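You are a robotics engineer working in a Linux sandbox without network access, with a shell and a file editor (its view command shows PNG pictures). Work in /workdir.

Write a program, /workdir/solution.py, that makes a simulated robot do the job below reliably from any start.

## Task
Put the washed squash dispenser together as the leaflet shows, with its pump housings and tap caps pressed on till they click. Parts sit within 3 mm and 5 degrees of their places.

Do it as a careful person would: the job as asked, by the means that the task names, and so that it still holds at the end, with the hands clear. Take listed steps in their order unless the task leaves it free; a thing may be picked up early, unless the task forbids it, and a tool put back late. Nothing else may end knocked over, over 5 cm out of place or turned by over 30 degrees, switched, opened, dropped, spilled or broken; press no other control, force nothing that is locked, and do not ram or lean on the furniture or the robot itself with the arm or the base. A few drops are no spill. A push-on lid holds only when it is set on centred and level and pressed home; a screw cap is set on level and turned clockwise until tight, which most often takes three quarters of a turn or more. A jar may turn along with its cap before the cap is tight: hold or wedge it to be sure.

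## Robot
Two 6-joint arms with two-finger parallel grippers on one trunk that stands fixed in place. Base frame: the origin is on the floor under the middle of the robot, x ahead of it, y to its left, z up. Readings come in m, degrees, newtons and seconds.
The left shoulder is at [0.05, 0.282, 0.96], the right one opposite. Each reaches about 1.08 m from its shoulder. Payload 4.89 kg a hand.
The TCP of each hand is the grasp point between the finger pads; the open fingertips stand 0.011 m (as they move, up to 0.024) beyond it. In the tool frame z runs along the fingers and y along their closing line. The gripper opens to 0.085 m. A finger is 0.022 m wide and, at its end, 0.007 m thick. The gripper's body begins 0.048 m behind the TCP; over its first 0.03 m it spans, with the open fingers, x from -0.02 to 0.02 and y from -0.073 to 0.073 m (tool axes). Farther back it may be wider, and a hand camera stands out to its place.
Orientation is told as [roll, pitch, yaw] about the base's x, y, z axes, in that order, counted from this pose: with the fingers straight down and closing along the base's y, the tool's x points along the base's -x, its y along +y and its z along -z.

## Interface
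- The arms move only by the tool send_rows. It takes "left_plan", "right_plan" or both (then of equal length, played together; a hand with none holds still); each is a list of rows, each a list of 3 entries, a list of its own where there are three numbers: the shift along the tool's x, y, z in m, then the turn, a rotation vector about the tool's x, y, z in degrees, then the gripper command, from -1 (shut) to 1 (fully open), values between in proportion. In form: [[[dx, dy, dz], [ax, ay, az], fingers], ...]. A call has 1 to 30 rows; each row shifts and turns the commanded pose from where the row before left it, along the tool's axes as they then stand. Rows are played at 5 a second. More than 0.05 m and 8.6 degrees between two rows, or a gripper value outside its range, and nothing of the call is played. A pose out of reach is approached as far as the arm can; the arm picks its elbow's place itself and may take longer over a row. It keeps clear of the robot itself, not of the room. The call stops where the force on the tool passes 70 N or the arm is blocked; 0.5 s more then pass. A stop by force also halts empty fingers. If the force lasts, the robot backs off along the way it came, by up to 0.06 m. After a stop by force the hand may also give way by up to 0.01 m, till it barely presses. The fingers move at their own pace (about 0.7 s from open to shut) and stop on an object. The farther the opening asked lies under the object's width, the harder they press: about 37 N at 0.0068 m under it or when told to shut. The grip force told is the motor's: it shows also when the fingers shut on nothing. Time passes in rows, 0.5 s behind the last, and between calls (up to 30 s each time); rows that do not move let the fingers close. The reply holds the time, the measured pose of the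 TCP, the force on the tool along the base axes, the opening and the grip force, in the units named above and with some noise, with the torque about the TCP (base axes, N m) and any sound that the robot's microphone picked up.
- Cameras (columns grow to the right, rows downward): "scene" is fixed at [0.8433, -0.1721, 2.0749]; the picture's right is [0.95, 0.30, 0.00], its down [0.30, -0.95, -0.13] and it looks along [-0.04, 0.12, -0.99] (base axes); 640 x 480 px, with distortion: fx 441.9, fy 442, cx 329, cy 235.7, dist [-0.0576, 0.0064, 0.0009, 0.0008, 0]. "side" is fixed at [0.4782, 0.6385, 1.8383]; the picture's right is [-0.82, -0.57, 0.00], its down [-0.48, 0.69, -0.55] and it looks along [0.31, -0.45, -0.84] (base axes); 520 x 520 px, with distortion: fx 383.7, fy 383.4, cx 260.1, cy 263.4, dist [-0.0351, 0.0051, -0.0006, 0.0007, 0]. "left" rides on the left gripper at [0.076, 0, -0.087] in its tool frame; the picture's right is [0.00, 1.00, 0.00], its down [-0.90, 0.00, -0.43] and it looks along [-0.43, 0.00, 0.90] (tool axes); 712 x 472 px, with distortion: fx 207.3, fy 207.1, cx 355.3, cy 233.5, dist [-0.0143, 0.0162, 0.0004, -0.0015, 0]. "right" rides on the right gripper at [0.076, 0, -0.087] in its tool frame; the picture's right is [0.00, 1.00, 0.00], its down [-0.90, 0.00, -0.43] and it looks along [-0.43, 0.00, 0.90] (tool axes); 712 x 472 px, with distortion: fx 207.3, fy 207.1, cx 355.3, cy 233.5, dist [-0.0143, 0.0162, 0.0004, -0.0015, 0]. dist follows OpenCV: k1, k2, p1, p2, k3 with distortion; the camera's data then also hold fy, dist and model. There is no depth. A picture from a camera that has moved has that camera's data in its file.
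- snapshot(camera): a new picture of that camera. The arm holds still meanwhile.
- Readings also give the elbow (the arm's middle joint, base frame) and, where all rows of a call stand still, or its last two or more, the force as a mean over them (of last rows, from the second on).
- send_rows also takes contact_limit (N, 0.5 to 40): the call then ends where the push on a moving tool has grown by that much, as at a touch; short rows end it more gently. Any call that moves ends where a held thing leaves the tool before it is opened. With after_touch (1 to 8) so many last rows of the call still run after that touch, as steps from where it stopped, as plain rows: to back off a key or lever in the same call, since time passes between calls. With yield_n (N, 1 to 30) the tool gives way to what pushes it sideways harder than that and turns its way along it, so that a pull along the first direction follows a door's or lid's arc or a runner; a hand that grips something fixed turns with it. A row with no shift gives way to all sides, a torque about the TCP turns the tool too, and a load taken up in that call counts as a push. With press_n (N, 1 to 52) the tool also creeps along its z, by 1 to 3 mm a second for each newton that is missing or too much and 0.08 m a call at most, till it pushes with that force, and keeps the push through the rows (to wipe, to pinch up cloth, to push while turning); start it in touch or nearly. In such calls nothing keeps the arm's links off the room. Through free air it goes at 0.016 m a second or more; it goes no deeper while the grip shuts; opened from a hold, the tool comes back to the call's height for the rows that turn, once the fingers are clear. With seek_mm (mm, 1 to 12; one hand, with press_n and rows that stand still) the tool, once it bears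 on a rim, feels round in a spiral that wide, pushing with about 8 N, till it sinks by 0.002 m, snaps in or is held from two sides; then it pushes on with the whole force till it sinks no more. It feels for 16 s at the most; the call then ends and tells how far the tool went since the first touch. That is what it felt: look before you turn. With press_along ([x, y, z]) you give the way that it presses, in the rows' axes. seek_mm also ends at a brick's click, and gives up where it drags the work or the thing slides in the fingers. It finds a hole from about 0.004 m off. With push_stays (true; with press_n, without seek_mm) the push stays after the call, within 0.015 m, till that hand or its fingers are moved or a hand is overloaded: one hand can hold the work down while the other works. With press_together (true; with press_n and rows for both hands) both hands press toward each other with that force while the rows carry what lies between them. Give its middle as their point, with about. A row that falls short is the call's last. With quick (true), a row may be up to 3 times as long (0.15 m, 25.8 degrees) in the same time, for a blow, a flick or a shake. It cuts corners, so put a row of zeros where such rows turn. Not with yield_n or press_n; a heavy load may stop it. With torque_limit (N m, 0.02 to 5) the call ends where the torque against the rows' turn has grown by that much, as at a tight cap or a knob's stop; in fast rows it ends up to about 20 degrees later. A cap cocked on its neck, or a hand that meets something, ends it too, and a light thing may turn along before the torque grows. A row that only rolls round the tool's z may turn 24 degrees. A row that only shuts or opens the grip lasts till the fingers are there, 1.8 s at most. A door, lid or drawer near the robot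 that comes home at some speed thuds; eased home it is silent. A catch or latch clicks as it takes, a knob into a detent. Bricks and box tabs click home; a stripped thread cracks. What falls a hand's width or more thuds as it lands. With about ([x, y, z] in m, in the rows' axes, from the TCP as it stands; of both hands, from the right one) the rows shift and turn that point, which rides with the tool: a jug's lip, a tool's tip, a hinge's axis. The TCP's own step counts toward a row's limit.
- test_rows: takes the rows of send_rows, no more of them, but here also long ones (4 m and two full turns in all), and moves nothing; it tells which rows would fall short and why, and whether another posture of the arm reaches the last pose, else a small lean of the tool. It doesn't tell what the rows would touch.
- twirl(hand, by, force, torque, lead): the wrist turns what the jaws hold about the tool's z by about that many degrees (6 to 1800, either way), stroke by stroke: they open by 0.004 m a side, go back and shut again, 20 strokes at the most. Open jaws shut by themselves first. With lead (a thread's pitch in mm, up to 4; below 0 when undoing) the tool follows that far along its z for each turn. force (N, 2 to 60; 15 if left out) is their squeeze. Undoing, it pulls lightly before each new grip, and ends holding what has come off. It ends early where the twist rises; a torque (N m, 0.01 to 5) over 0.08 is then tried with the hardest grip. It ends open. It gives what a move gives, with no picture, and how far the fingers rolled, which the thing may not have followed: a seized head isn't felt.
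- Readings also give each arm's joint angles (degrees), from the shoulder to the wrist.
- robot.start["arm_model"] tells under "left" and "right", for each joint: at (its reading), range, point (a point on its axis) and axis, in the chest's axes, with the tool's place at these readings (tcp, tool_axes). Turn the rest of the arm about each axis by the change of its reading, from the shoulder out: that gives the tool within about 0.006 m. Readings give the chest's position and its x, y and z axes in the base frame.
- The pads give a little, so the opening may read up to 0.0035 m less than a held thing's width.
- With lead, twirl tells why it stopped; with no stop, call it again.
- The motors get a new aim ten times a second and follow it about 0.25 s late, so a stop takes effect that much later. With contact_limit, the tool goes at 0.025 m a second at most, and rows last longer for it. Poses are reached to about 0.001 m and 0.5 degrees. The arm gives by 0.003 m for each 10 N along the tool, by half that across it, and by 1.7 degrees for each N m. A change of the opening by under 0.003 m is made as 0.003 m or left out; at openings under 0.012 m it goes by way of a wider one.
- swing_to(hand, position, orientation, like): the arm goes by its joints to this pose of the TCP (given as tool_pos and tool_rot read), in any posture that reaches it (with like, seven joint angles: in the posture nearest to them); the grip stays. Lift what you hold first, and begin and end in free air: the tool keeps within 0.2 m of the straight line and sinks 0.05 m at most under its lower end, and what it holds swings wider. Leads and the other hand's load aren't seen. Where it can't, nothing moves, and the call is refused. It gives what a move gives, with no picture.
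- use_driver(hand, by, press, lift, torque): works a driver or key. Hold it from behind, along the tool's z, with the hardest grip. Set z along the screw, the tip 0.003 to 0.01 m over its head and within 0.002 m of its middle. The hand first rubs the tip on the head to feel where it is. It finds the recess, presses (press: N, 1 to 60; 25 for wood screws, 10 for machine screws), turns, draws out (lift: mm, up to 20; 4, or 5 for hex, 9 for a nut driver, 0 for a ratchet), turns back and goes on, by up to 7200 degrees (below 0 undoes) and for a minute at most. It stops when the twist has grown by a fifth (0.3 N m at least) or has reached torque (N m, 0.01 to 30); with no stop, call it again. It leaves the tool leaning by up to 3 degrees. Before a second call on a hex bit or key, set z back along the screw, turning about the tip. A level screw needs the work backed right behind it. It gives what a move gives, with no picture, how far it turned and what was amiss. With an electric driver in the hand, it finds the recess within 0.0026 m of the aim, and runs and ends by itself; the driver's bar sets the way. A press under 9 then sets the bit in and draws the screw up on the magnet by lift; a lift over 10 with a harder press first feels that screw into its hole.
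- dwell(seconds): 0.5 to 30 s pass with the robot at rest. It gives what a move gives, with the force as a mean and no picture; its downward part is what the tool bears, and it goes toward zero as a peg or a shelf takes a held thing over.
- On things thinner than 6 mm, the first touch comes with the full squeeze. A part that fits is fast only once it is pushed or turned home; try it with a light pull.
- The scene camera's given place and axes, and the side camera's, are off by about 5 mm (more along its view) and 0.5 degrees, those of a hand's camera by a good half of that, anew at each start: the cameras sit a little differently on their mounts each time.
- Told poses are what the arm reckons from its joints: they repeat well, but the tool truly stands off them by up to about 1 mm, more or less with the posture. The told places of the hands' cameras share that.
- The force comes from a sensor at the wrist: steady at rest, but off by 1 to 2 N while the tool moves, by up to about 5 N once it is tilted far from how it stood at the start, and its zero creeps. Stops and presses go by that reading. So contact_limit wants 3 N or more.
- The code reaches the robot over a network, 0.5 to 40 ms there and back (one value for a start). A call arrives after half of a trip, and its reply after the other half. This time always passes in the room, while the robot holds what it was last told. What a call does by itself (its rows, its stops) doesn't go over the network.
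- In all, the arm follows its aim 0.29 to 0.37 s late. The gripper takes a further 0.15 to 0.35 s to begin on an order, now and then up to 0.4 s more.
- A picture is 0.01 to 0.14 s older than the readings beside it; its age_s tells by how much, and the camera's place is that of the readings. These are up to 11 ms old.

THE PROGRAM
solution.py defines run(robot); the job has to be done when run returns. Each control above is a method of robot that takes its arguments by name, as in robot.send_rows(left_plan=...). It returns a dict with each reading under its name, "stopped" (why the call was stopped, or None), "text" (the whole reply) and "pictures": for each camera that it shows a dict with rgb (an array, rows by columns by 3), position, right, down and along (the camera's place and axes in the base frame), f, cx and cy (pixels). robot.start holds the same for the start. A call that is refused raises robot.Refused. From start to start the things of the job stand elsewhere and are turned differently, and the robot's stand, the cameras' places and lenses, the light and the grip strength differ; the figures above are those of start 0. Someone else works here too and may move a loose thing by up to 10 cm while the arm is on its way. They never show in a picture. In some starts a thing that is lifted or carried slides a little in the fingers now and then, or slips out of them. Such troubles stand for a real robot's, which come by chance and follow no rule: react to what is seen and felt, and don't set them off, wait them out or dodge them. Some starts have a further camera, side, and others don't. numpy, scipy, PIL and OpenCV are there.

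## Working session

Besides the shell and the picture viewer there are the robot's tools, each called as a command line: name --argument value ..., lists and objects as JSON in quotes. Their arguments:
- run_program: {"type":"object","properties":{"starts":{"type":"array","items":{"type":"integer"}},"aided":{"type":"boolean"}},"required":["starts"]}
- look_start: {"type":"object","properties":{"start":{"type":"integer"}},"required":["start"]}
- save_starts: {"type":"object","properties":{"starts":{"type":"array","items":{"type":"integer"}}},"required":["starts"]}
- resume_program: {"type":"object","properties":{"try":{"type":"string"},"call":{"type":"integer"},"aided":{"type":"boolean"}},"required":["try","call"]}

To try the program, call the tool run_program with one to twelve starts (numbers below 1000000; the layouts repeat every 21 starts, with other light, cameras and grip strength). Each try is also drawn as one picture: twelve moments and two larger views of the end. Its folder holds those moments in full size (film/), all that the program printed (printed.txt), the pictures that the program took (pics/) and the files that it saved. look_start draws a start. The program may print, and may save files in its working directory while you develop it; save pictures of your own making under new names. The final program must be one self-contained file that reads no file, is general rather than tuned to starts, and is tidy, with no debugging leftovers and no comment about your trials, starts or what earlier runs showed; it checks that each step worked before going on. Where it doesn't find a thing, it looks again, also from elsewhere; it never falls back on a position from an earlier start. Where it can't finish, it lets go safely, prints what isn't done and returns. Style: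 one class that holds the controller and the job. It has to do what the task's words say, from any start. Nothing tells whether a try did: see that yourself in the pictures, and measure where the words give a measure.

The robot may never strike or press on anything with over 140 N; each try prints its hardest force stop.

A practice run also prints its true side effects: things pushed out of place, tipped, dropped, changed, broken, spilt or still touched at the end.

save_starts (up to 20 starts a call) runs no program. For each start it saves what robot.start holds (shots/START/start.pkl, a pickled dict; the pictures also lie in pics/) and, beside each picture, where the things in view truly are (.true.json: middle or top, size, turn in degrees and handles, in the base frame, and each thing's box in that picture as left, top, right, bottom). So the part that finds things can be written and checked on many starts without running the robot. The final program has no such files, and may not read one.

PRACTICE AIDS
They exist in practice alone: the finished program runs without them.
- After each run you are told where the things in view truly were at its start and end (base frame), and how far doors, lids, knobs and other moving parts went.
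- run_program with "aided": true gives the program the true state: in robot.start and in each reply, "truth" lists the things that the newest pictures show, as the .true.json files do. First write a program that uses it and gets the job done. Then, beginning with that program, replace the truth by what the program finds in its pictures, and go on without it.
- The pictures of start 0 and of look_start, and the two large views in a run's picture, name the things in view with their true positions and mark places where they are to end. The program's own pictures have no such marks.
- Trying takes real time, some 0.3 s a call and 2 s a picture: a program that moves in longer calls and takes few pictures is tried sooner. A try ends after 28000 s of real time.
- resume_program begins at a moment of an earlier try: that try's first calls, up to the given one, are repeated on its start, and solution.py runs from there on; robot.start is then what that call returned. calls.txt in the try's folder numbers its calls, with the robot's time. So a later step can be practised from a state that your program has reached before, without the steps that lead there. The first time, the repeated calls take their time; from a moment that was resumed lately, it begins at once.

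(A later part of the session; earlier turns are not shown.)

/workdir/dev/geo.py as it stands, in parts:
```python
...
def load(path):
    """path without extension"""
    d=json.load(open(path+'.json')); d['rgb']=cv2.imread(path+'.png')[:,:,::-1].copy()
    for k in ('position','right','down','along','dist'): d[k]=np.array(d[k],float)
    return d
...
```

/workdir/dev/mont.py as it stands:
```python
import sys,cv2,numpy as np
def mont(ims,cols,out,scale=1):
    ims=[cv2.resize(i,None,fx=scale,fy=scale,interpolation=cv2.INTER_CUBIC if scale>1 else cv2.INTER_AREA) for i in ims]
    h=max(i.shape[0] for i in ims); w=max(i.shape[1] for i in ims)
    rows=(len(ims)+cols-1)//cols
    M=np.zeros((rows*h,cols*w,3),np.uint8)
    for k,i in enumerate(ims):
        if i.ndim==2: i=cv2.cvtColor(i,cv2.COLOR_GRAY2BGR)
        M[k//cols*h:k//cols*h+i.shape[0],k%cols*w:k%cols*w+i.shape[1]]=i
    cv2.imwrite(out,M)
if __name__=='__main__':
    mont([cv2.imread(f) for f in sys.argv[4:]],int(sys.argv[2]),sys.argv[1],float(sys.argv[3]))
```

View /tmp/m.png

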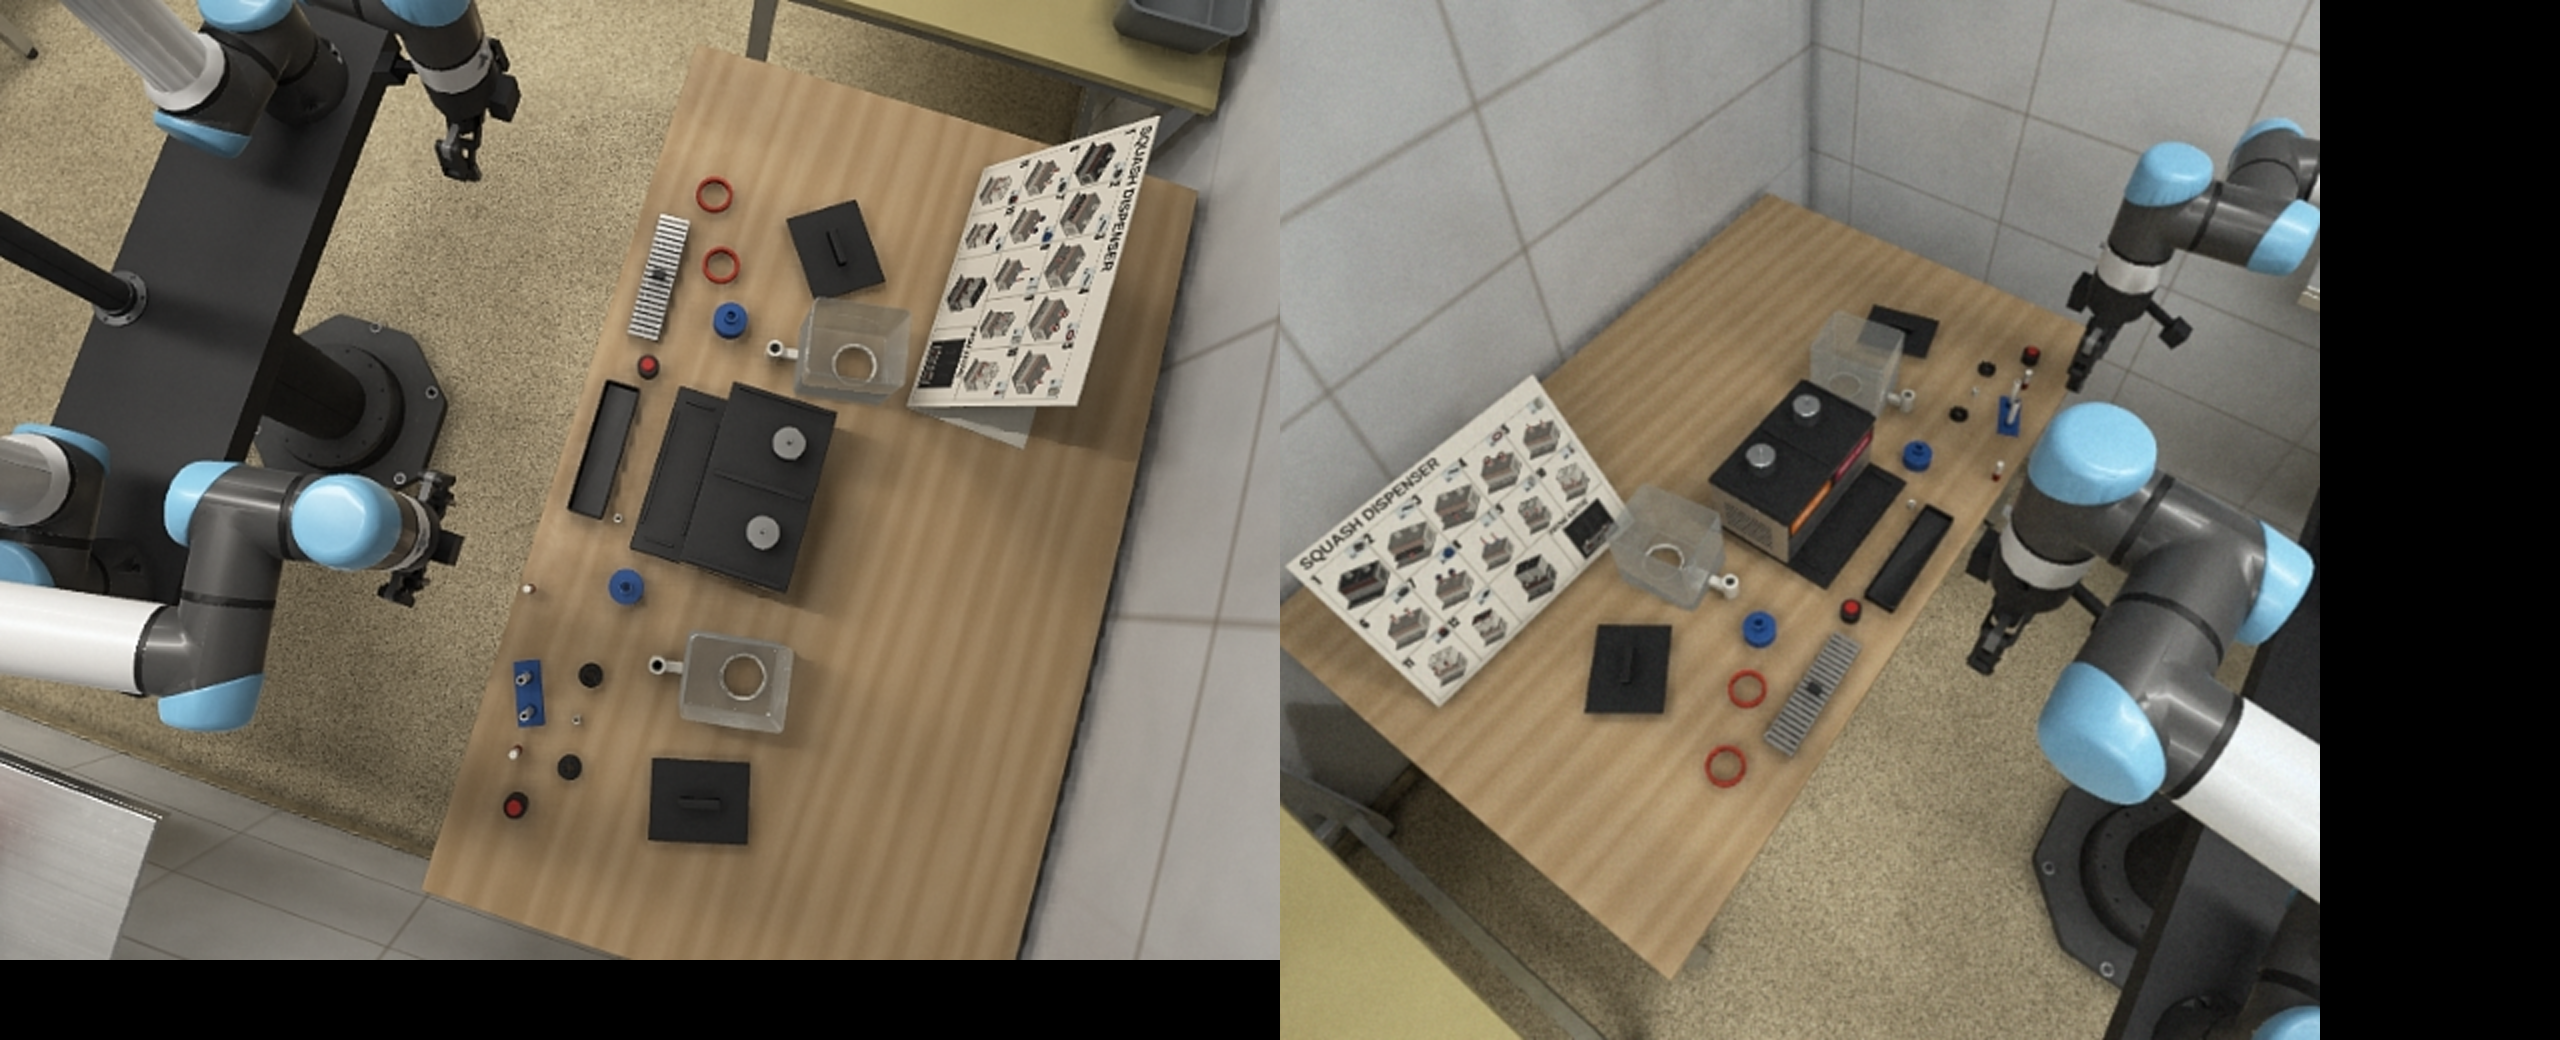

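```bash
cd /workdir; cat > dev/lib0.py <<'E'
import numpy as np, json, pickle
from scipy.spatial.transform import Rotation as Rot
R0=np.diag([-1.,1.,-1.])
def rot(roll=0,pitch=0,yaw=0): return Rot.from_euler('xyz',[roll,pitch,yaw],degrees=True).as_matrix()@R0
class C:
    def __init__(s,robot):
        s.r=robot; s.last=robot.start; s.g={'left':1.,'right':1.}
        for h in s.g: s.g[h]=min(1,max(-1,s.last[h+'_finger_gap']/0.0425-1)) if s.last[h+'_grip_force']<5 else -1
    def pose(s,h): return np.array(s.last[h+'_tool_pos']),rot(*s.last[h+'_tool_rot'])
    def rows(s,h,p,R,step=0.045,astep=8,g=None):
        p0,Ra=s.pose(h); p=np.array(p,float)
        rv=Rot.from_matrix(Ra.T@R).as_rotvec(degrees=True)
        n=int(max(1,np.ceil(np.linalg.norm(p-p0)/step),np.ceil(np.linalg.norm(rv)/astep)))
        out=[];Rc=Ra
        for i in range(n):
            out.append([(Rc.T@(p-p0)/n).tolist(),(rv/n).tolist(),float(s.g[h])])
            Rc=Rc@Rot.from_rotvec(rv/n,degrees=True).as_matrix()
        return out
    def send(s,h,rows,**k):
        for i in range(0,len(rows),30):
            s.last=s.r.send_rows(**{h+'_plan':rows[i:i+30]},**k)
            if s.last['stopped']: print('STOP',s.last['stopped']);break
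        return s.last
    def go(s,h,p,R=None,gap=None,step=0.045,**k):
        if R is None: R=s.pose(h)[1]
        if gap is not None: s.g[h]=min(1,max(-1,gap/0.0425-1))
        s.send(h,s.rows(h,p,R,step),**k)
        q,Q=s.pose(h)
        print('go',h,np.round(p,4),'err',np.round((q-p)*1000,1),round(np.degrees(Rot.from_matrix(Q.T@R).magnitude()),2),'F',s.last[h+'_wrist_force'],'t',s.last['clock'],s.last[h+'_joint angles'])
        return s.last
    def grip(s,h,gap):
        s.g[h]=min(1,max(-1,gap/0.0425-1))
        s.send(h,[[[0,0,0],[0,0,0],float(s.g[h])]])
        print('grip',h,gap,s.last[h+'_finger_gap'],s.last[h+'_grip_force'],s.last[h+'_wrist_force'])
    def snap(s,c):
        o=s.r.snapshot(camera=c); return o
    def cam_to(s,h,c,R,**k):
        return s.go(h,np.array(c)-R@np.array([0.076,0,-0.087]),R,**k)
E
cat dev/lib0.py > solution.py; cat >> solution.py <<'E'
def run(robot):
    c=C(robot)
    o=c.go('left',[0.7,0.4,1.15])
    print(o['text']); print(o.keys(), o['pictures'].keys())
    R=rot(0,-50,0)
    c.cam_to('left',[0.98,0.42,1.0],R,gap=0.085); o=c.snap('left'); print(o['text'],o.keys())
    for y in (0.52,0.41,0.30):
        c.cam_to('left',[1.10,y,1.0],R); c.snap('left')
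    R=rot(0,-35,0)
    for y in (0.30,0.41,0.52):
        c.cam_to('left',[1.07,y,0.93],R); c.snap('left')
    for y in (0.52,0.41):
        c.cam_to('left',[1.05,y,0.86],rot(0,-45,0)); c.snap('left')
    c.go('left',[0.9,0.4,1.1])
E
```

```text
(no output)
```

run_program --starts '[0]' --aided true

```text
start 0: the program ran to its end; ended at 14 s after 20 calls; force stops 0; side effects: none; picture: runs/003_start0/film.png
truly, at the start (base frame, m): drip pan middle [0.697, 0.001, 0.751], turned -89.0 degrees; drip grid middle [0.697, 0.286, 0.755], turned -88.0 degrees; bowl seal middle [0.74, 0.447, 0.745], turned 0.0 degrees; pump bush middle [0.749, -0.093, 0.747], turned -74.0 degrees; impeller middle [0.78, -0.327, 0.746], turned -125.0 degrees; spray tube middle [0.69, -0.357, 0.777], turned -67.0 degrees; dispenser bowl middle [0.983, 0.233, 0.808], turned -81.0 degrees; tap piston middle [0.655, -0.233, 0.762], turned -1.0 degrees; bowl lid middle [0.95, 0.413, 0.755], turned -146.0 degrees; bowl seal middle [0.784, 0.336, 0.745], turned 158.0 degrees; pump bush middle [0.779, -0.394, 0.747], turned -89.0 degrees; impeller middle [0.79, -0.464, 0.746], turned 54.0 degrees; spray tube middle [0.71, -0.403, 0.777], turned -67.0 degrees; dispenser bowl middle [0.951, -0.269, 0.808], turned -81.0 degrees; tap piston middle [0.709, -0.463, 0.762], turned -37.0 degrees; bowl lid middle [0.986, -0.453, 0.755], turned -76.0 degrees
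truly, at the end (base frame, m): drip pan middle [0.697, 0.001, 0.751], turned -89.0 degrees; drip grid middle [0.697, 0.286, 0.755], turned -88.0 degrees; bowl seal middle [0.74, 0.447, 0.745], turned 0.0 degrees; pump bush middle [0.749, -0.093, 0.747], turned -74.0 degrees; impeller middle [0.78, -0.327, 0.746], turned -125.0 degrees; spray tube middle [0.69, -0.357, 0.777], turned -67.0 degrees; dispenser bowl middle [0.983, 0.233, 0.808], turned -81.0 degrees; tap piston middle [0.655, -0.233, 0.762], turned -1.0 degrees; bowl lid middle [0.95, 0.413, 0.755], turned -146.0 degrees; bowl seal middle [0.784, 0.336, 0.745], turned 158.0 degrees; pump bush middle [0.779, -0.394, 0.747], turned -89.0 degrees; impeller middle [0.79, -0.464, 0.746], turned 54.0 degrees; spray tube middle [0.71, -0.403, 0.777], turned -67.0 degrees; dispenser bowl middle [0.951, -0.269, 0.808], turned -81.0 degrees; tap piston middle [0.709, -0.463, 0.762], turned -37.0 degrees; bowl lid middle [0.986, -0.453, 0.755], turned -76.0 degrees
4, 1.1499]
left_tool_rot: [0.0, 0.1, 0.0]
left_wrist_force: [-0.5, -0.1, 0.8]
left_torque: [0.02, -0.09, -0.04]
left_finger_gap: 0.0853
left_grip_force: 0.0
left_joint angles: [-10.3, 18.6, 0.0, 67.1, 85.6, 90.0, -10.3]
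left_elbow: [0.194, 0.4371, 1.3629]
right_tool_pos: [0.5812, -0.1985, 1.0951]
right_tool_rot: [0.0, 0.0, 0.0]
right_wrist_force: [0.2, -0.4, 0.0]
right_torque: [0.07, 0.0, 0.0]
right_finger_gap: 0.0853
right_grip_force: 0.0
right_joint angles: [9.3, 8.2, 0.0, 88.2, 96.4, 90.0, 9.3]
right_elbow: [0.1191, -0.403, 1.381]
left joints allow a turn about the tool's z of: [160.0, -180.0]
chest position: [-0.0, 0.0001, 0.9598]
chest axes: [[1.0, 0.0, 0.0], [0.0, 1.0, 0.0], [0.0, 0.0, 1.0]]
dict_keys(['stopped', 'text', 'clock', 'left_tool_pos', 'left_tool_rot', 'left_wrist_force', 'left_torque', 'left_finger_gap', 'left_grip_force', 'left_joint angles', 'left_elbow', 'right_tool_pos', 'right_tool_rot', 'right_wrist_force', 'right_torque', 'right_finger_gap', 'right_grip_force', 'right_joint angles', 'right_elbow', "left joints allow a turn about the tool's z of", 'chest position', 'chest axes', 'truth', 'pictures']) dict_keys([])
go left [1.0955 0.42   1.0023] err [ 0.2  0.9 -0.3] 0.34 F [-3.6, 3.8, -1.5] t 4.8 [-9.1, 65.4, 0.0, 32.7, 147.9, 83.0, -6.2]
taken dict_keys(['stopped', 'text', 'taken', 'truth', 'pictures'])
go left [1.2155 0.52   1.0023] err [-87.4 -70.8  -0.3] 0.34 F [-3.6, 3.6, -1.1] t 6.1 [-10.6, 80.9, 0.0, 1.2, 131.7, 81.9, -7.1]
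go left [1.2155 0.41   1.0023] err [-87.1  38.1  -0.3] 0.38 F [-4.2, 3.9, -1.2] t 7.0 [-10.5, 81.0, 0.0, 1.1, 131.8, 82.0, -7.1]
go left [1.2155 0.3    1.0023] err [-86.9 145.8  -0.2] 0.38 F [-3.9, 4.7, -1.9] t 7.9 [-10.4, 81.0, 0.0, 1.1, 131.9, 82.1, -7.0]
go left [1.1822 0.3    0.9023] err [-53.7 142.5  97.4] 15.1 F [-3.9, 4.1, -1.7] t 8.8 [-10.2, 80.2, 0.0, 3.0, 132.9, 82.3, -6.8]
go left [1.1822 0.41   0.9023] err [-53.8  31.5  94.5] 14.9 F [-4.1, 4.3, -1.9] t 9.7 [-10.1, 81.0, 0.0, 1.5, 132.0, 82.5, -6.5]
go left [1.1822 0.52   0.9023] err [-53.9 -76.7  93.1] 14.6 F [-3.5, 4.2, -1.4] t 10.5 [-10.2, 80.6, 0.0, 2.4, 132.3, 82.4, -6.5]
go left [1.1653 0.52   0.8522] err [-36.4 -72.2 134.4] 4.7 F [-4.0, 3.5, -1.7] t 11.4 [-10.5, 80.4, 0.0, 4.2, 133.8, 82.2, -6.7]
go left [1.1653 0.41   0.8522] err [-35.6  34.6 122.3] 4.2 F [-3.9, 4.0, -1.5] t 12.4 [-10.3, 81.9, 0.0, 2.6, 133.2, 82.3, -6.6]
go left [0.9 0.4 1.1] err [-0.5  0.5 -0.6] 0.2 F [-3.6, 4.2, -2.0] t 14.5 [-10.0, 30.1, 0.0, 81.8, 160.8, 82.5, -6.4]
```

```bash
cd /workdir; ls runs/003_start0 runs/003_start0/pics; cat runs/003_start0/calls.txt | cut -c1-200|head -30; cd runs/003_start0/pics; python3 ../../../dev/mont.py /tmp/m.png 1 2.5 $(ls *left.png | sed -n '2,3p')
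```

```text
runs/003_start0:
calls.txt
film
film.png
pics
printed.txt
solution.py

runs/003_start0/pics:
000_left.json
000_left.png
000_right.json
000_right.png
000_scene.json
000_scene.png
000_side.json
000_side.png
003_left.json
003_left.png
006_left.json
006_left.png
008_left.json
008_left.png
010_left.json
010_left.png
012_left.json
012_left.png
014_left.json
014_left.png
016_left.json
016_left.png
019_left.json
019_left.png
021_left.json
021_left.png
1 1.9 s send_rows
2 4.8 s send_rows
3 4.8 s snapshot
4 6.1 s send_rows
5 6.1 s snapshot
6 7.0 s send_rows
7 7.0 s snapshot
8 7.9 s send_rows
9 7.9 s snapshot
10 8.8 s send_rows
11 8.8 s snapshot
12 9.7 s send_rows
13 9.7 s snapshot
14 10.5 s send_rows
15 10.5 s snapshot
16 11.4 s send_rows
17 11.4 s snapshot
18 12.4 s send_rows
19 12.4 s snapshot
20 14.5 s send_rows
```

View /tmp/m.png

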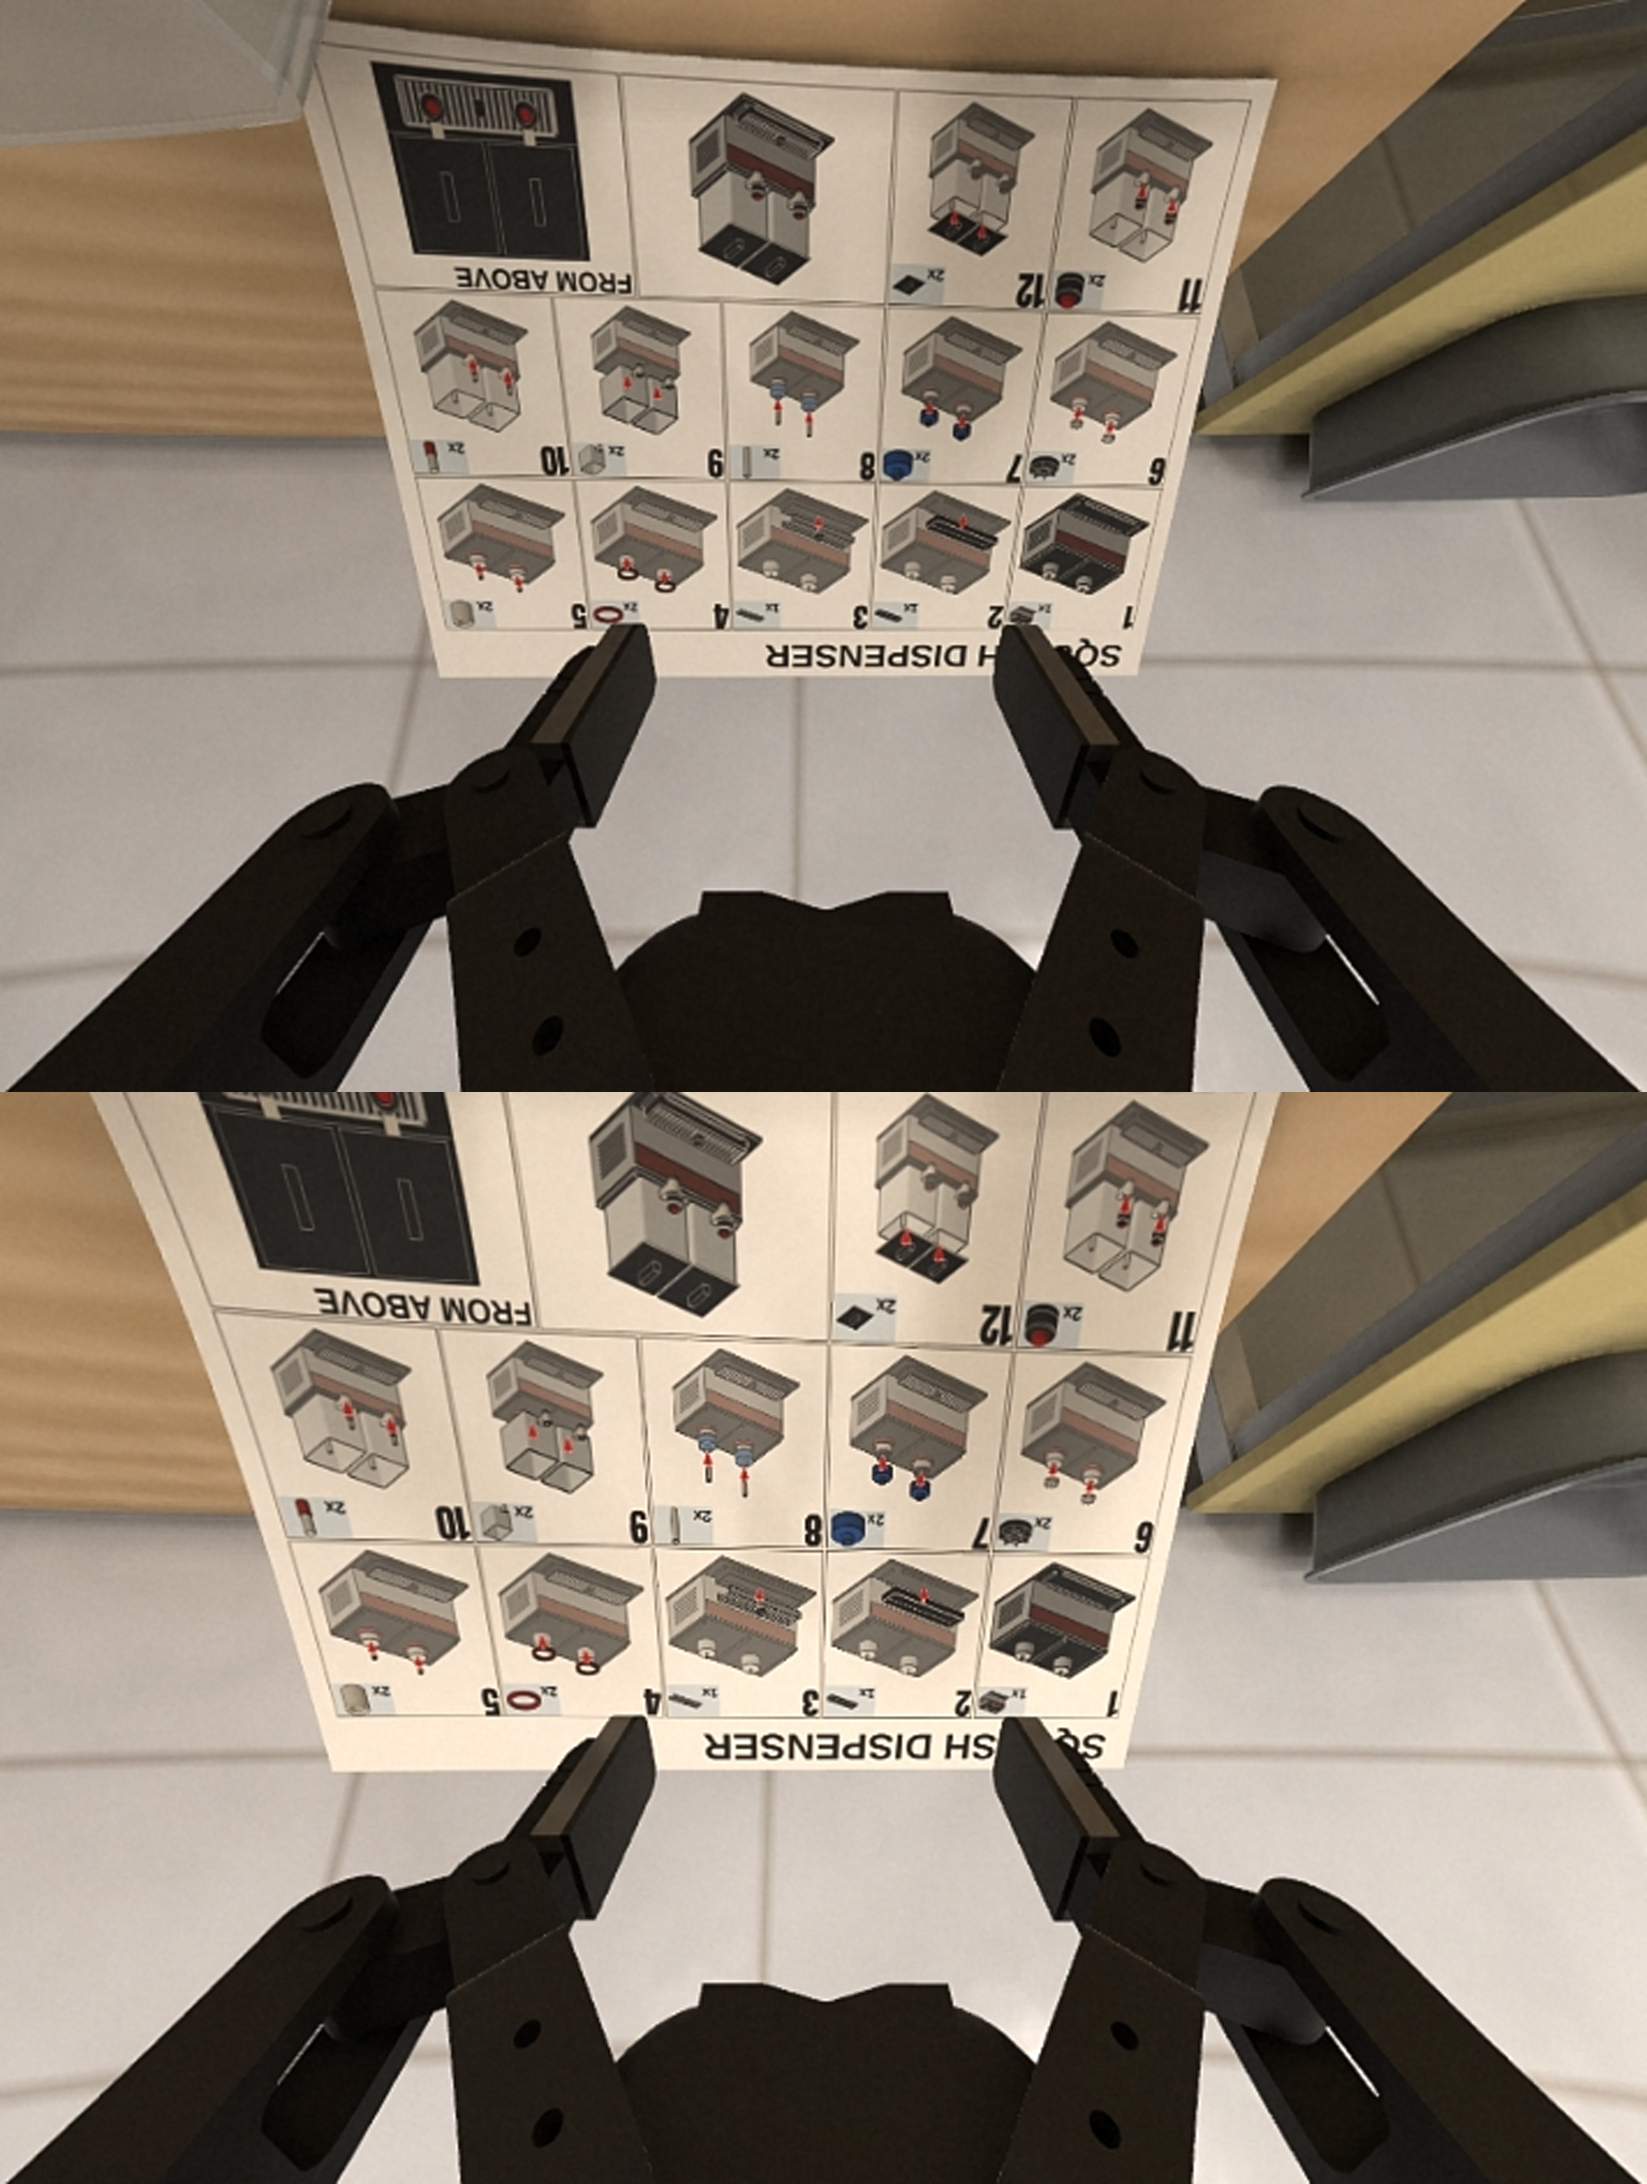

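```bash
cd /workdir; cat >> dev/lib0.py <<'E'
def ik(h,p,R):
    """closed form; returns (q1,q2,q4,q5,q6,q7, stretch)"""
    sg=1 if h=='left' else -1
    w=np.array(p)-0.242*R[:,2]-np.array([0.06,0.42*sg,0.96])
    r=np.hypot(w[0],w[1]); az=np.arctan2(w[1],w[0])+sg*np.arcsin(0.134/r)
    f=np.array([np.cos(az),np.sin(az),0]); l=np.array([-f[1],f[0],0])
    a6=np.cross(R[:,2],l); a6/=np.linalg.norm(a6)
    v=w-0.1*a6
    d=np.hypot(v@f,v[2])
    q7=np.degrees(np.arctan2(a6@R[:,1],-a6@R[:,0]))
    return dict(az=np.degrees(az),d=d,q7=q7,q6=np.degrees(np.arccos(R[:,2]@l)))
E
cd dev; python3 - <<'E'
from lib0 import *
print(ik('left',[0.501, 0.2535, 1.1465],rot()))
print(ik('left',[1.0955, 0.42,1.0023],rot(0,-50,0)))
print(ik('left',[1.128, 0.449,1.0023],rot(0,-50,0)))
import json,pickle
rows={}
for s in range(20):
    d=pickle.load(open(f'../shots/{s}/start.pkl','rb'))
    names={}
    for c in d['pictures']:
        for t in json.load(open(f'../shots/{s}/pics/000_{c}.true.json'))['things']:
            names[(t['name'],tuple(t['centre']))]=t
    for (n,c),t in names.items(): rows.setdefault(n,[]).append((s,c,t['yaw'],t['size'],t['tilt']))
for n,v in rows.items():
    print(n,set(tuple(x[3]) for x in v),set(x[4] for x in v),set(x[1][2] for x in v))
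    print('  ',' '.join(f"{s}:({c[0]:.2f},{c[1]:.2f}"+(f",{y:.0f})" if n in('drip pan','drip grid','dispenser bowl','bowl lid') else ')') for s,c,y,_,_ in v))
E
cd ..; cat dev/lib0.py > solution.py; cat >> solution.py <<'E'
def run(robot):
    c=C(robot)
    seen={}
    def look(h,cam,pitch,yaw=0):
        R=rot(0,-pitch,yaw)
        p=np.array(cam)-R@np.array([0.076,0,-0.087])
        if ik(h,p,R)['d']>0.815: print('far',cam,pitch,ik(h,p,R)); return
        c.cam_to(h,cam,R); o=c.snap(h); 
        for t in o['truth']: 
            if t['name'] not in seen: seen[t['name']]=1; print(t)
    c.go('right',[0.6,-0.45,1.1])
    h='left'
    look(h,[0.65,0.1,1.05],10,-15)
    look(h,[0.75,0.05,1.05],15,-20)
    look(h,[0.88,0.08,1.0],25,-20)
    look(h,[0.87,0.09,0.95],50,-20)
    look(h,[0.72,0.05,0.95],50,-20)
    look(h,[0.72,0.05,0.90],10,-10)
    look(h,[0.64,0.02,0.90],10,-10)
    look(h,[0.56,0.02,0.80],70,-10)
    look(h,[0.56,0.15,0.78],70,0)
    look(h,[0.56,0.29,0.78],70,0)
    look(h,[0.56,0.29,0.90],20,0)
    look(h,[0.65,0.29,0.88],5,0)
    look(h,[0.74,0.33,0.88],5,0)
    look(h,[0.74,0.22,0.88],5,0)
    look(h,[0.70,0.22,0.83],50,0)
    look(h,[0.78,0.22,0.95],30,0)
    look(h,[0.88,0.22,1.0],20,0)
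    look(h,[0.88,0.41,0.92],20,0)
    look(h,[0.80,0.41,0.83],60,0)
    c.go('left',[0.6,0.4,1.1],rot())
    h='right'
    look(h,[0.62,-0.39,0.93],5,0)
    look(h,[0.73,-0.35,0.90],5,0)
    look(h,[0.68,-0.48,0.90],5,0)
    look(h,[0.55,-0.48,0.90],50,0)
    look(h,[0.58,-0.48,0.79],70,0)
    look(h,[0.57,-0.38,0.80],70,0)
    look(h,[0.55,-0.23,0.79],70,0)
    look(h,[0.6,-0.23,0.9],60,0)
    look(h,[0.72,-0.27,0.84],60,0)
    look(h,[0.75,-0.27,0.95],30,0)
    look(h,[0.8,-0.28,0.98],5,0)
    c.go('right',[0.6,-0.4,1.1],rot())
E
```

```text
{'az': np.float64(-4.168918455807687), 'd': np.float64(0.55450162865562), 'q7': np.float64(-4.168918455807687), 'q6': np.float64(90.0)}
{'az': np.float64(9.069087897531851), 'd': np.float64(0.7842300572206637), 'q7': np.float64(5.858175485118635), 'q6': np.float64(96.93527362271436)}
{'az': np.float64(10.609615661003502), 'd': np.float64(0.8170692538309454), 'q7': np.float64(6.8657091979546445), 'q6': np.float64(98.10810484065738)}
drip pan {(0.21, 0.056, 0.022)} {0} {0.751}
   0:(0.70,0.00,-89) 1:(0.67,-0.04,-90) 2:(0.65,0.13,-101) 3:(0.64,-0.02,-96) 4:(0.67,-0.01,-86) 5:(0.64,-0.09,-90) 6:(0.66,0.01,-93) 7:(0.64,0.00,-91) 8:(0.67,0.04,-85) 9:(0.66,0.04,-99) 10:(0.67,-0.02,-90) 11:(0.65,-0.04,108) 12:(0.65,0.02,-85) 13:(0.68,0.06,-94) 14:(0.57,-0.35,-143) 15:(0.66,0.00,96) 16:(0.65,-0.06,-86) 17:(0.67,0.00,-89) 18:(0.66,-0.07,-76) 19:(0.67,0.05,-97)
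drip grid {(0.201, 0.047, 0.031)} {0} {0.755}
   0:(0.70,0.29,-88) 1:(0.64,0.30,-88) 2:(0.64,0.40,-90) 3:(0.64,0.30,-97) 4:(0.64,0.32,98) 5:(0.64,0.37,-94) 6:(0.64,0.25,-81) 7:(0.64,0.33,-87) 8:(0.65,0.35,-84) 9:(0.62,0.31,81) 10:(0.66,0.30,-90) 11:(0.65,0.28,-86) 12:(0.62,0.32,96) 13:(0.65,0.52,-78) 14:(0.77,-0.13,-132) 15:(0.63,0.33,-87) 16:(0.64,0.24,-96) 17:(0.66,0.33,-87) 18:(0.63,0.24,-91) 19:(0.63,0.41,91)
bowl seal {(0.058, 0.058, 0.01)} {0} {0.745}
   0:(0.74,0.45) 0:(0.78,0.34) 1:(0.78,0.46) 1:(0.67,0.53) 2:(0.71,0.57) 2:(0.72,0.43) 3:(0.77,0.53) 3:(0.79,0.38) 4:(0.70,0.48) 4:(0.77,0.30) 5:(0.77,0.31) 5:(0.78,0.42) 6:(0.69,0.50) 6:(1.04,0.28) 7:(0.80,0.49) 7:(0.73,0.38) 8:(0.77,0.54) 8:(0.76,0.37) 9:(0.84,0.50) 9:(0.75,0.44) 10:(0.73,0.48) 10:(0.79,0.28) 11:(0.83,0.53) 11:(0.66,0.45) 12:(0.68,0.52) 12:(0.72,0.38) 13:(0.75,0.46) 13:(0.75,0.60) 14:(1.00,-0.10) 14:(0.91,-0.17) 15:(0.74,0.52) 15:(0.79,0.36) 16:(0.78,0.43) 16:(0.74,0.32) 17:(0.70,0.51) 17:(0.77,0.39) 18:(0.76,0.46) 18:(0.76,0.35) 19:(0.82,0.45) 19:(0.81,0.35)
pump bush {(0.012, 0.012, 0.014)} {0} {0.747}
   0:(0.75,-0.09) 0:(0.78,-0.39) 1:(0.64,-0.18) 1:(0.62,-0.22) 2:(0.77,-0.34) 2:(0.69,-0.06) 3:(0.62,-0.26) 3:(0.69,-0.25) 4:(0.61,-0.20) 4:(0.62,-0.35) 5:(0.79,-0.46) 5:(0.77,-0.62) 6:(0.59,0.09) 6:(0.63,-0.12) 7:(0.62,-0.17) 7:(0.76,-0.36) 8:(0.77,-0.30) 8:(0.71,-0.45) 9:(0.62,-0.09) 9:(0.66,-0.31) 10:(0.84,-0.45) 10:(0.78,-0.53) 11:(0.75,-0.54) 11:(0.83,-0.35) 12:(0.83,-0.41) 12:(0.77,-0.23) 13:(0.66,-0.15) 13:(0.86,-0.33) 14:(0.40,-0.53) 14:(0.33,-0.82) 15:(0.74,-0.26) 15:(0.70,-0.14) 16:(0.67,-0.30) 16:(0.83,-0.33) 17:(0.60,0.10) 17:(0.60,-0.03) 18:(0.71,-0.22) 18:(0.64,-0.39) 19:(0.61,-0.25) 19:(0.60,0.03)
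impeller {(0.036, 0.034, 0.012)} {0} {0.746}
   0:(0.78,-0.33) 0:(0.79,-0.46) 1:(0.86,-0.37) 1:(0.78,-0.33) 2:(0.63,-0.07) 2:(0.74,-0.12) 3:(0.83,-0.27) 3:(0.75,-0.29) 4:(0.74,-0.27) 4:(0.73,-0.34) 5:(0.78,-0.37) 5:(0.72,-0.48) 6:(0.82,-0.26) 6:(0.68,-0.29) 7:(0.69,-0.21) 7:(0.78,-0.44) 8:(0.66,-0.26) 8:(1.04,-0.32) 9:(0.68,-0.14) 9:(0.72,-0.47) 10:(0.67,-0.20) 10:(0.72,-0.39) 11:(0.73,-0.20) 11:(0.77,-0.40) 12:(0.78,-0.35) 12:(0.76,-0.55) 13:(0.71,-0.21) 13:(0.67,-0.47) 14:(0.32,-0.56) 14:(0.35,-0.75) 15:(0.82,-0.41) 15:(0.82,-0.29) 16:(0.76,-0.48) 16:(0.74,-0.36) 17:(0.73,-0.30) 17:(0.75,-0.49) 18:(0.74,-0.32) 18:(0.64,-0.28) 19:(0.69,-0.17) 19:(0.66,-0.29)
spray tube {(0.012, 0.012, 0.064)} {0} {0.777}
   0:(0.69,-0.36) 0:(0.71,-0.40) 1:(0.66,-0.33) 1:(0.65,-0.38) 2:(0.63,-0.27) 2:(0.63,-0.32) 3:(0.64,-0.37) 3:(0.64,-0.41) 4:(0.67,-0.39) 4:(0.67,-0.44) 5:(0.64,-0.46) 5:(0.64,-0.51) 6:(0.68,-0.42) 6:(0.67,-0.47) 7:(0.67,-0.41) 7:(0.66,-0.46) 8:(0.65,-0.34) 8:(0.65,-0.40) 9:(0.63,-0.39) 9:(0.63,-0.44) 10:(0.65,-0.38) 10:(0.66,-0.42) 11:(0.64,-0.31) 11:(0.64,-0.36) 12:(0.63,-0.38) 12:(0.64,-0.43) 13:(0.64,-0.33) 13:(0.64,-0.38) 14:(0.29,-0.68) 14:(0.27,-0.72) 15:(0.67,-0.39) 15:(0.66,-0.44) 16:(0.67,-0.44) 16:(0.67,-0.49) 17:(0.68,-0.37) 17:(0.66,-0.42) 18:(0.64,-0.45) 18:(0.65,-0.50) 19:(0.67,-0.37) 19:(0.67,-0.42)
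dispenser bowl {(0.114, 0.19, 0.135)} {0} {0.808}
   0:(0.98,0.23,-81) 0:(0.95,-0.27,-81) 1:(0.88,0.23,-85) 1:(1.04,-0.24,93) 2:(0.92,0.36,-68) 2:(0.89,-0.12,-91) 3:(0.91,0.23,-81) 3:(0.96,-0.25,9) 4:(0.94,0.27,-99) 4:(0.91,-0.28,67) 5:(0.89,0.17,-88) 5:(0.92,-0.28,-91) 6:(0.86,0.28,169) 6:(0.98,-0.22,-93) 7:(0.94,0.24,-93) 7:(0.90,-0.25,-88) 8:(0.92,0.29,-84) 8:(0.91,-0.17,-97) 9:(0.89,0.23,-97) 9:(0.86,-0.22,-84) 10:(0.94,0.26,-96) 10:(0.88,-0.26,-93) 11:(0.87,0.23,-90) 11:(0.99,-0.24,-92) 12:(0.92,0.25,-102) 12:(0.99,-0.23,97) 13:(0.89,0.30,69) 13:(0.87,-0.20,-92) 14:(0.93,-0.39,-132) 14:(0.58,-0.69,-136) 15:(0.91,0.23,-95) 15:(0.97,-0.23,-90) 16:(0.89,0.17,-95) 16:(0.99,-0.31,64) 17:(0.90,0.25,-94) 17:(0.91,-0.23,-84) 18:(0.93,0.18,-97) 18:(0.97,-0.30,-70) 19:(0.96,0.29,-89) 19:(0.99,-0.19,-104)
tap piston {(0.014, 0.014, 0.045)} {0} {0.762}
   0:(0.66,-0.23) 0:(0.71,-0.46) 1:(0.72,-0.26) 1:(0.66,-0.25) 2:(0.68,-0.22) 2:(0.87,-0.21) 3:(0.70,-0.46) 3:(0.83,-0.32) 4:(0.98,-0.43) 4:(0.78,-0.40) 5:(0.70,-0.38) 5:(1.08,-0.34) 6:(0.75,-0.36) 6:(0.63,-0.24) 7:(0.60,-0.34) 7:(0.76,-0.49) 8:(0.63,-0.16) 8:(0.85,-0.28) 9:(0.72,-0.56) 9:(0.67,-0.27) 10:(0.63,-0.48) 10:(0.70,-0.45) 11:(0.77,-0.34) 11:(0.74,-0.46) 12:(0.71,-0.48) 12:(0.64,-0.26) 13:(0.68,-0.28) 13:(0.64,-0.09) 14:(0.24,-0.65) 14:(0.41,-0.57) 15:(0.60,-0.04) 15:(0.69,-0.32) 16:(0.65,-0.55) 16:(0.61,-0.30) 17:(0.76,-0.20) 17:(0.88,-0.40) 18:(0.71,-0.44) 18:(0.73,-0.40) 19:(0.70,-0.09) 19:(0.79,-0.30)
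bowl lid {(0.118, 0.144, 0.03)} {0} {0.755}
   0:(0.95,0.41,-146) 0:(0.99,-0.45,-76) 1:(0.98,0.43,35) 1:(0.91,-0.52,-169) 2:(0.86,0.55,92) 2:(0.91,-0.33,-21) 3:(0.98,0.42,24) 3:(0.82,-0.50,178) 4:(0.90,0.45,-170) 4:(0.83,-0.48,93) 5:(0.93,0.40,55) 5:(0.91,-0.49,84) 6:(0.91,0.48,111) 6:(0.98,-0.39,174) 7:(0.97,0.44,125) 7:(0.89,-0.42,-165) 8:(0.93,0.52,27) 8:(0.83,-0.42,70) 9:(0.93,0.39,-89) 9:(0.94,-0.43,-108) 10:(0.94,0.44,-173) 10:(0.98,-0.46,66) 11:(0.99,0.44,165) 11:(0.98,-0.45,-141) 12:(0.91,0.48,-166) 12:(0.95,-0.46,-108) 13:(0.90,0.51,-97) 13:(1.01,-0.45,55) 14:(1.06,-0.26,11) 14:(0.46,-0.80,-129) 15:(0.97,0.41,-166) 15:(1.05,-0.42,-62) 16:(0.91,0.35,12) 16:(0.99,-0.54,-117) 17:(0.90,0.45,-178) 17:(1.01,-0.42,-29) 18:(0.89,0.38,-16) 18:(0.93,-0.49,-115) 19:(0.98,0.50,36) 19:(0.94,-0.41,-44)
```

run_program --starts '[0]' --aided true

```text
start 0: the program ran to its end; ended at 58 s after 63 calls; force stops 0; side effects: none; picture: runs/004_start0/film.png
truly, at the start (base frame, m): drip pan middle [0.697, 0.001, 0.751], turned -89.0 degrees; drip grid middle [0.697, 0.286, 0.755], turned -88.0 degrees; bowl seal middle [0.74, 0.447, 0.745], turned 0.0 degrees; pump bush middle [0.749, -0.093, 0.747], turned -74.0 degrees; impeller middle [0.78, -0.327, 0.746], turned -125.0 degrees; spray tube middle [0.69, -0.357, 0.777], turned -67.0 degrees; dispenser bowl middle [0.983, 0.233, 0.808], turned -81.0 degrees; tap piston middle [0.655, -0.233, 0.762], turned -1.0 degrees; bowl lid middle [0.95, 0.413, 0.755], turned -146.0 degrees; bowl seal middle [0.784, 0.336, 0.745], turned 158.0 degrees; pump bush middle [0.779, -0.394, 0.747], turned -89.0 degrees; impeller middle [0.79, -0.464, 0.746], turned 54.0 degrees; spray tube middle [0.71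, -0.403, 0.777], turned -67.0 degrees; dispenser bowl middle [0.951, -0.269, 0.808], turned -81.0 degrees; tap piston middle [0.709, -0.463, 0.762], turned -37.0 degrees; bowl lid middle [0.986, -0.453, 0.755], turned -76.0 degrees
truly, at the end (base frame, m): drip pan middle [0.697, 0.001, 0.751], turned -89.0 degrees; drip grid middle [0.697, 0.286, 0.755], turned -88.0 degrees; bowl seal middle [0.74, 0.447, 0.745], turned 0.0 degrees; pump bush middle [0.749, -0.093, 0.747], turned -74.0 degrees; impeller middle [0.78, -0.327, 0.746], turned -125.0 degrees; spray tube middle [0.69, -0.357, 0.777], turned -67.0 degrees; dispenser bowl middle [0.983, 0.233, 0.808], turned -81.0 degrees; tap piston middle [0.655, -0.233, 0.762], turned -1.0 degrees; bowl lid middle [0.95, 0.413, 0.755], turned -146.0 degrees; bowl seal middle [0.784, 0.336, 0.745], turned 158.0 degrees; pump bush middle [0.779, -0.394, 0.747], turned -89.0 degrees; impeller middle [0.79, -0.464, 0.746], turned 54.0 degrees; spray tube middle [0.71, -0.403, 0.777], turned -67.0 degrees; dispenser bowl middle [0.951, -0.269, 0.808], turned -81.0 degrees; tap piston middle [0.709, -0.463, 0.762], turned -37.0 degrees; bowl lid middle [0.986, -0.453, 0.755], turned -76.0 degrees
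, -1.4] t 27.2 [5.3, 44.2, 0.0, 75.4, 149.3, 92.8, 4.6]
go left [0.9812 0.22   0.9442] err [-0.3 -0.5  0.1] 0.14 F [-1.3, 2.2, -1.2] t 28.5 [4.5, 59.8, 0.0, 35.5, 115.1, 91.5, 4.4]
go left [0.9812 0.41   0.8642] err [ 0.9 -0.2 -0.1] 0.22 F [-1.8, 1.9, -0.8] t 30.2 [-8.5, 58.5, 0.0, 49.9, 128.4, 87.0, -7.9]
go left [0.9133 0.41   0.8523] err [0.1 0.2 0.2] 0.2 F [-4.6, 4.3, -1.8] t 31.9 [-11.1, 54.9, 0.0, 88.9, 203.2, 80.4, -5.6]
go left [0.6 0.4 1.1] err [-1.6  0.5 -2.4] 0.62 F [0.0, 0.3, 0.8] t 34.4 [-12.4, 4.1, 0.0, 92.6, 97.2, 89.8, -12.3]
go right [ 0.7033 -0.39    0.85  ] err [-0.5  0.3 -0.1] 0.28 F [0.7, 0.1, 0.6] t 36.4 [-9.6, 29.0, 0.0, 100.3, 134.1, 89.4, -9.6]
go right [ 0.8133 -0.35    0.82  ] err [ 1.  -0.5  0.6] 0.22 F [0.4, 0.4, 0.1] t 38.6 [-5.1, 43.9, 0.0, 79.1, 128.2, 89.5, -5.1]
go right [ 0.7633 -0.48    0.82  ] err [ 0.1  1.1 -0.2] 0.1 F [0.1, -0.2, 0.1] t 41.0 [-16.2, 38.3, 0.0, 89.6, 132.6, 88.6, -16.2]
{'name': 'pump housing', 'centre': [0.823, 0.25, 0.76], 'size': [0.052, 0.052, 0.041], 'yaw': -79.0, 'tilt': 0, 'foot_top_z': [0.74, 0.781]}
STOP stopped in row 6 (right hand): the arm was blocked (forearm on something outside); the commanded pose is now the measured one
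go right [ 0.6655 -0.48    0.9023] err [ 43.4   6.9 -27.1] 16.82 F [2.5, 2.8, 1.5] t 42.6 [-21.1, 25.9, 0.0, 118.1, 175.3, 78.3, -18.5]
STOP stopped in row 2 (right hand): the arm was blocked (forearm on something outside); the commanded pose is now the measured one
go right [ 0.6877 -0.48    0.8317] err [33.  12.6 51.5] 35.5 F [1.0, 0.0, 1.5] t 44.3 [-20.0, 26.2, 0.0, 116.7, 175.8, 78.8, -17.2]
go right [ 0.6777 -0.38    0.8417] err [ 0.1  0.4 -0.1] 0.11 F [1.8, 0.6, 2.3] t 46.0 [-14.0, 51.8, 0.0, 128.2, 249.5, 77.0, -4.8]
go right [ 0.6577 -0.23    0.8317] err [-0.2 -0.9  0.3] 0.22 F [1.4, 0.3, 2.8] t 48.4 [8.3, 53.7, 0.0, 123.9, 247.4, 98.0, 2.9]
go right [ 0.7133 -0.23    0.9223] err [ 0.6  0.  -0.3] 0.36 F [0.9, 1.0, 1.7] t 50.6 [7.1, 34.7, 0.0, 119.3, 213.8, 96.1, 3.2]
go right [ 0.8333 -0.27    0.8623] err [-0.2  1.  -0.2] 0.34 F [1.7, 1.0, 2.0] t 52.0 [1.6, 49.3, 0.0, 100.8, 210.1, 91.1, 1.0]
go right [ 0.8593 -0.27    0.9127] err [-0.1  0.2 -0.1] 0.22 F [1.4, 0.9, 1.0] t 53.5 [1.4, 39.2, 0.0, 84.6, 153.9, 90.6, 1.2]
go right [ 0.8833 -0.28    0.9   ] err [-0.5 -0.3 -0.2] 0.14 F [0.7, 0.2, 0.2] t 55.0 [0.4, 49.8, 0.0, 55.2, 110.0, 90.1, 0.4]
go right [ 0.6 -0.4  1.1] err [ 0.1  1.  -0.3] 0.22 F [-0.2, 0.1, -0.2] t 57.5 [-12.1, 4.5, 0.0, 91.7, 96.4, 90.1, -12.1]
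```

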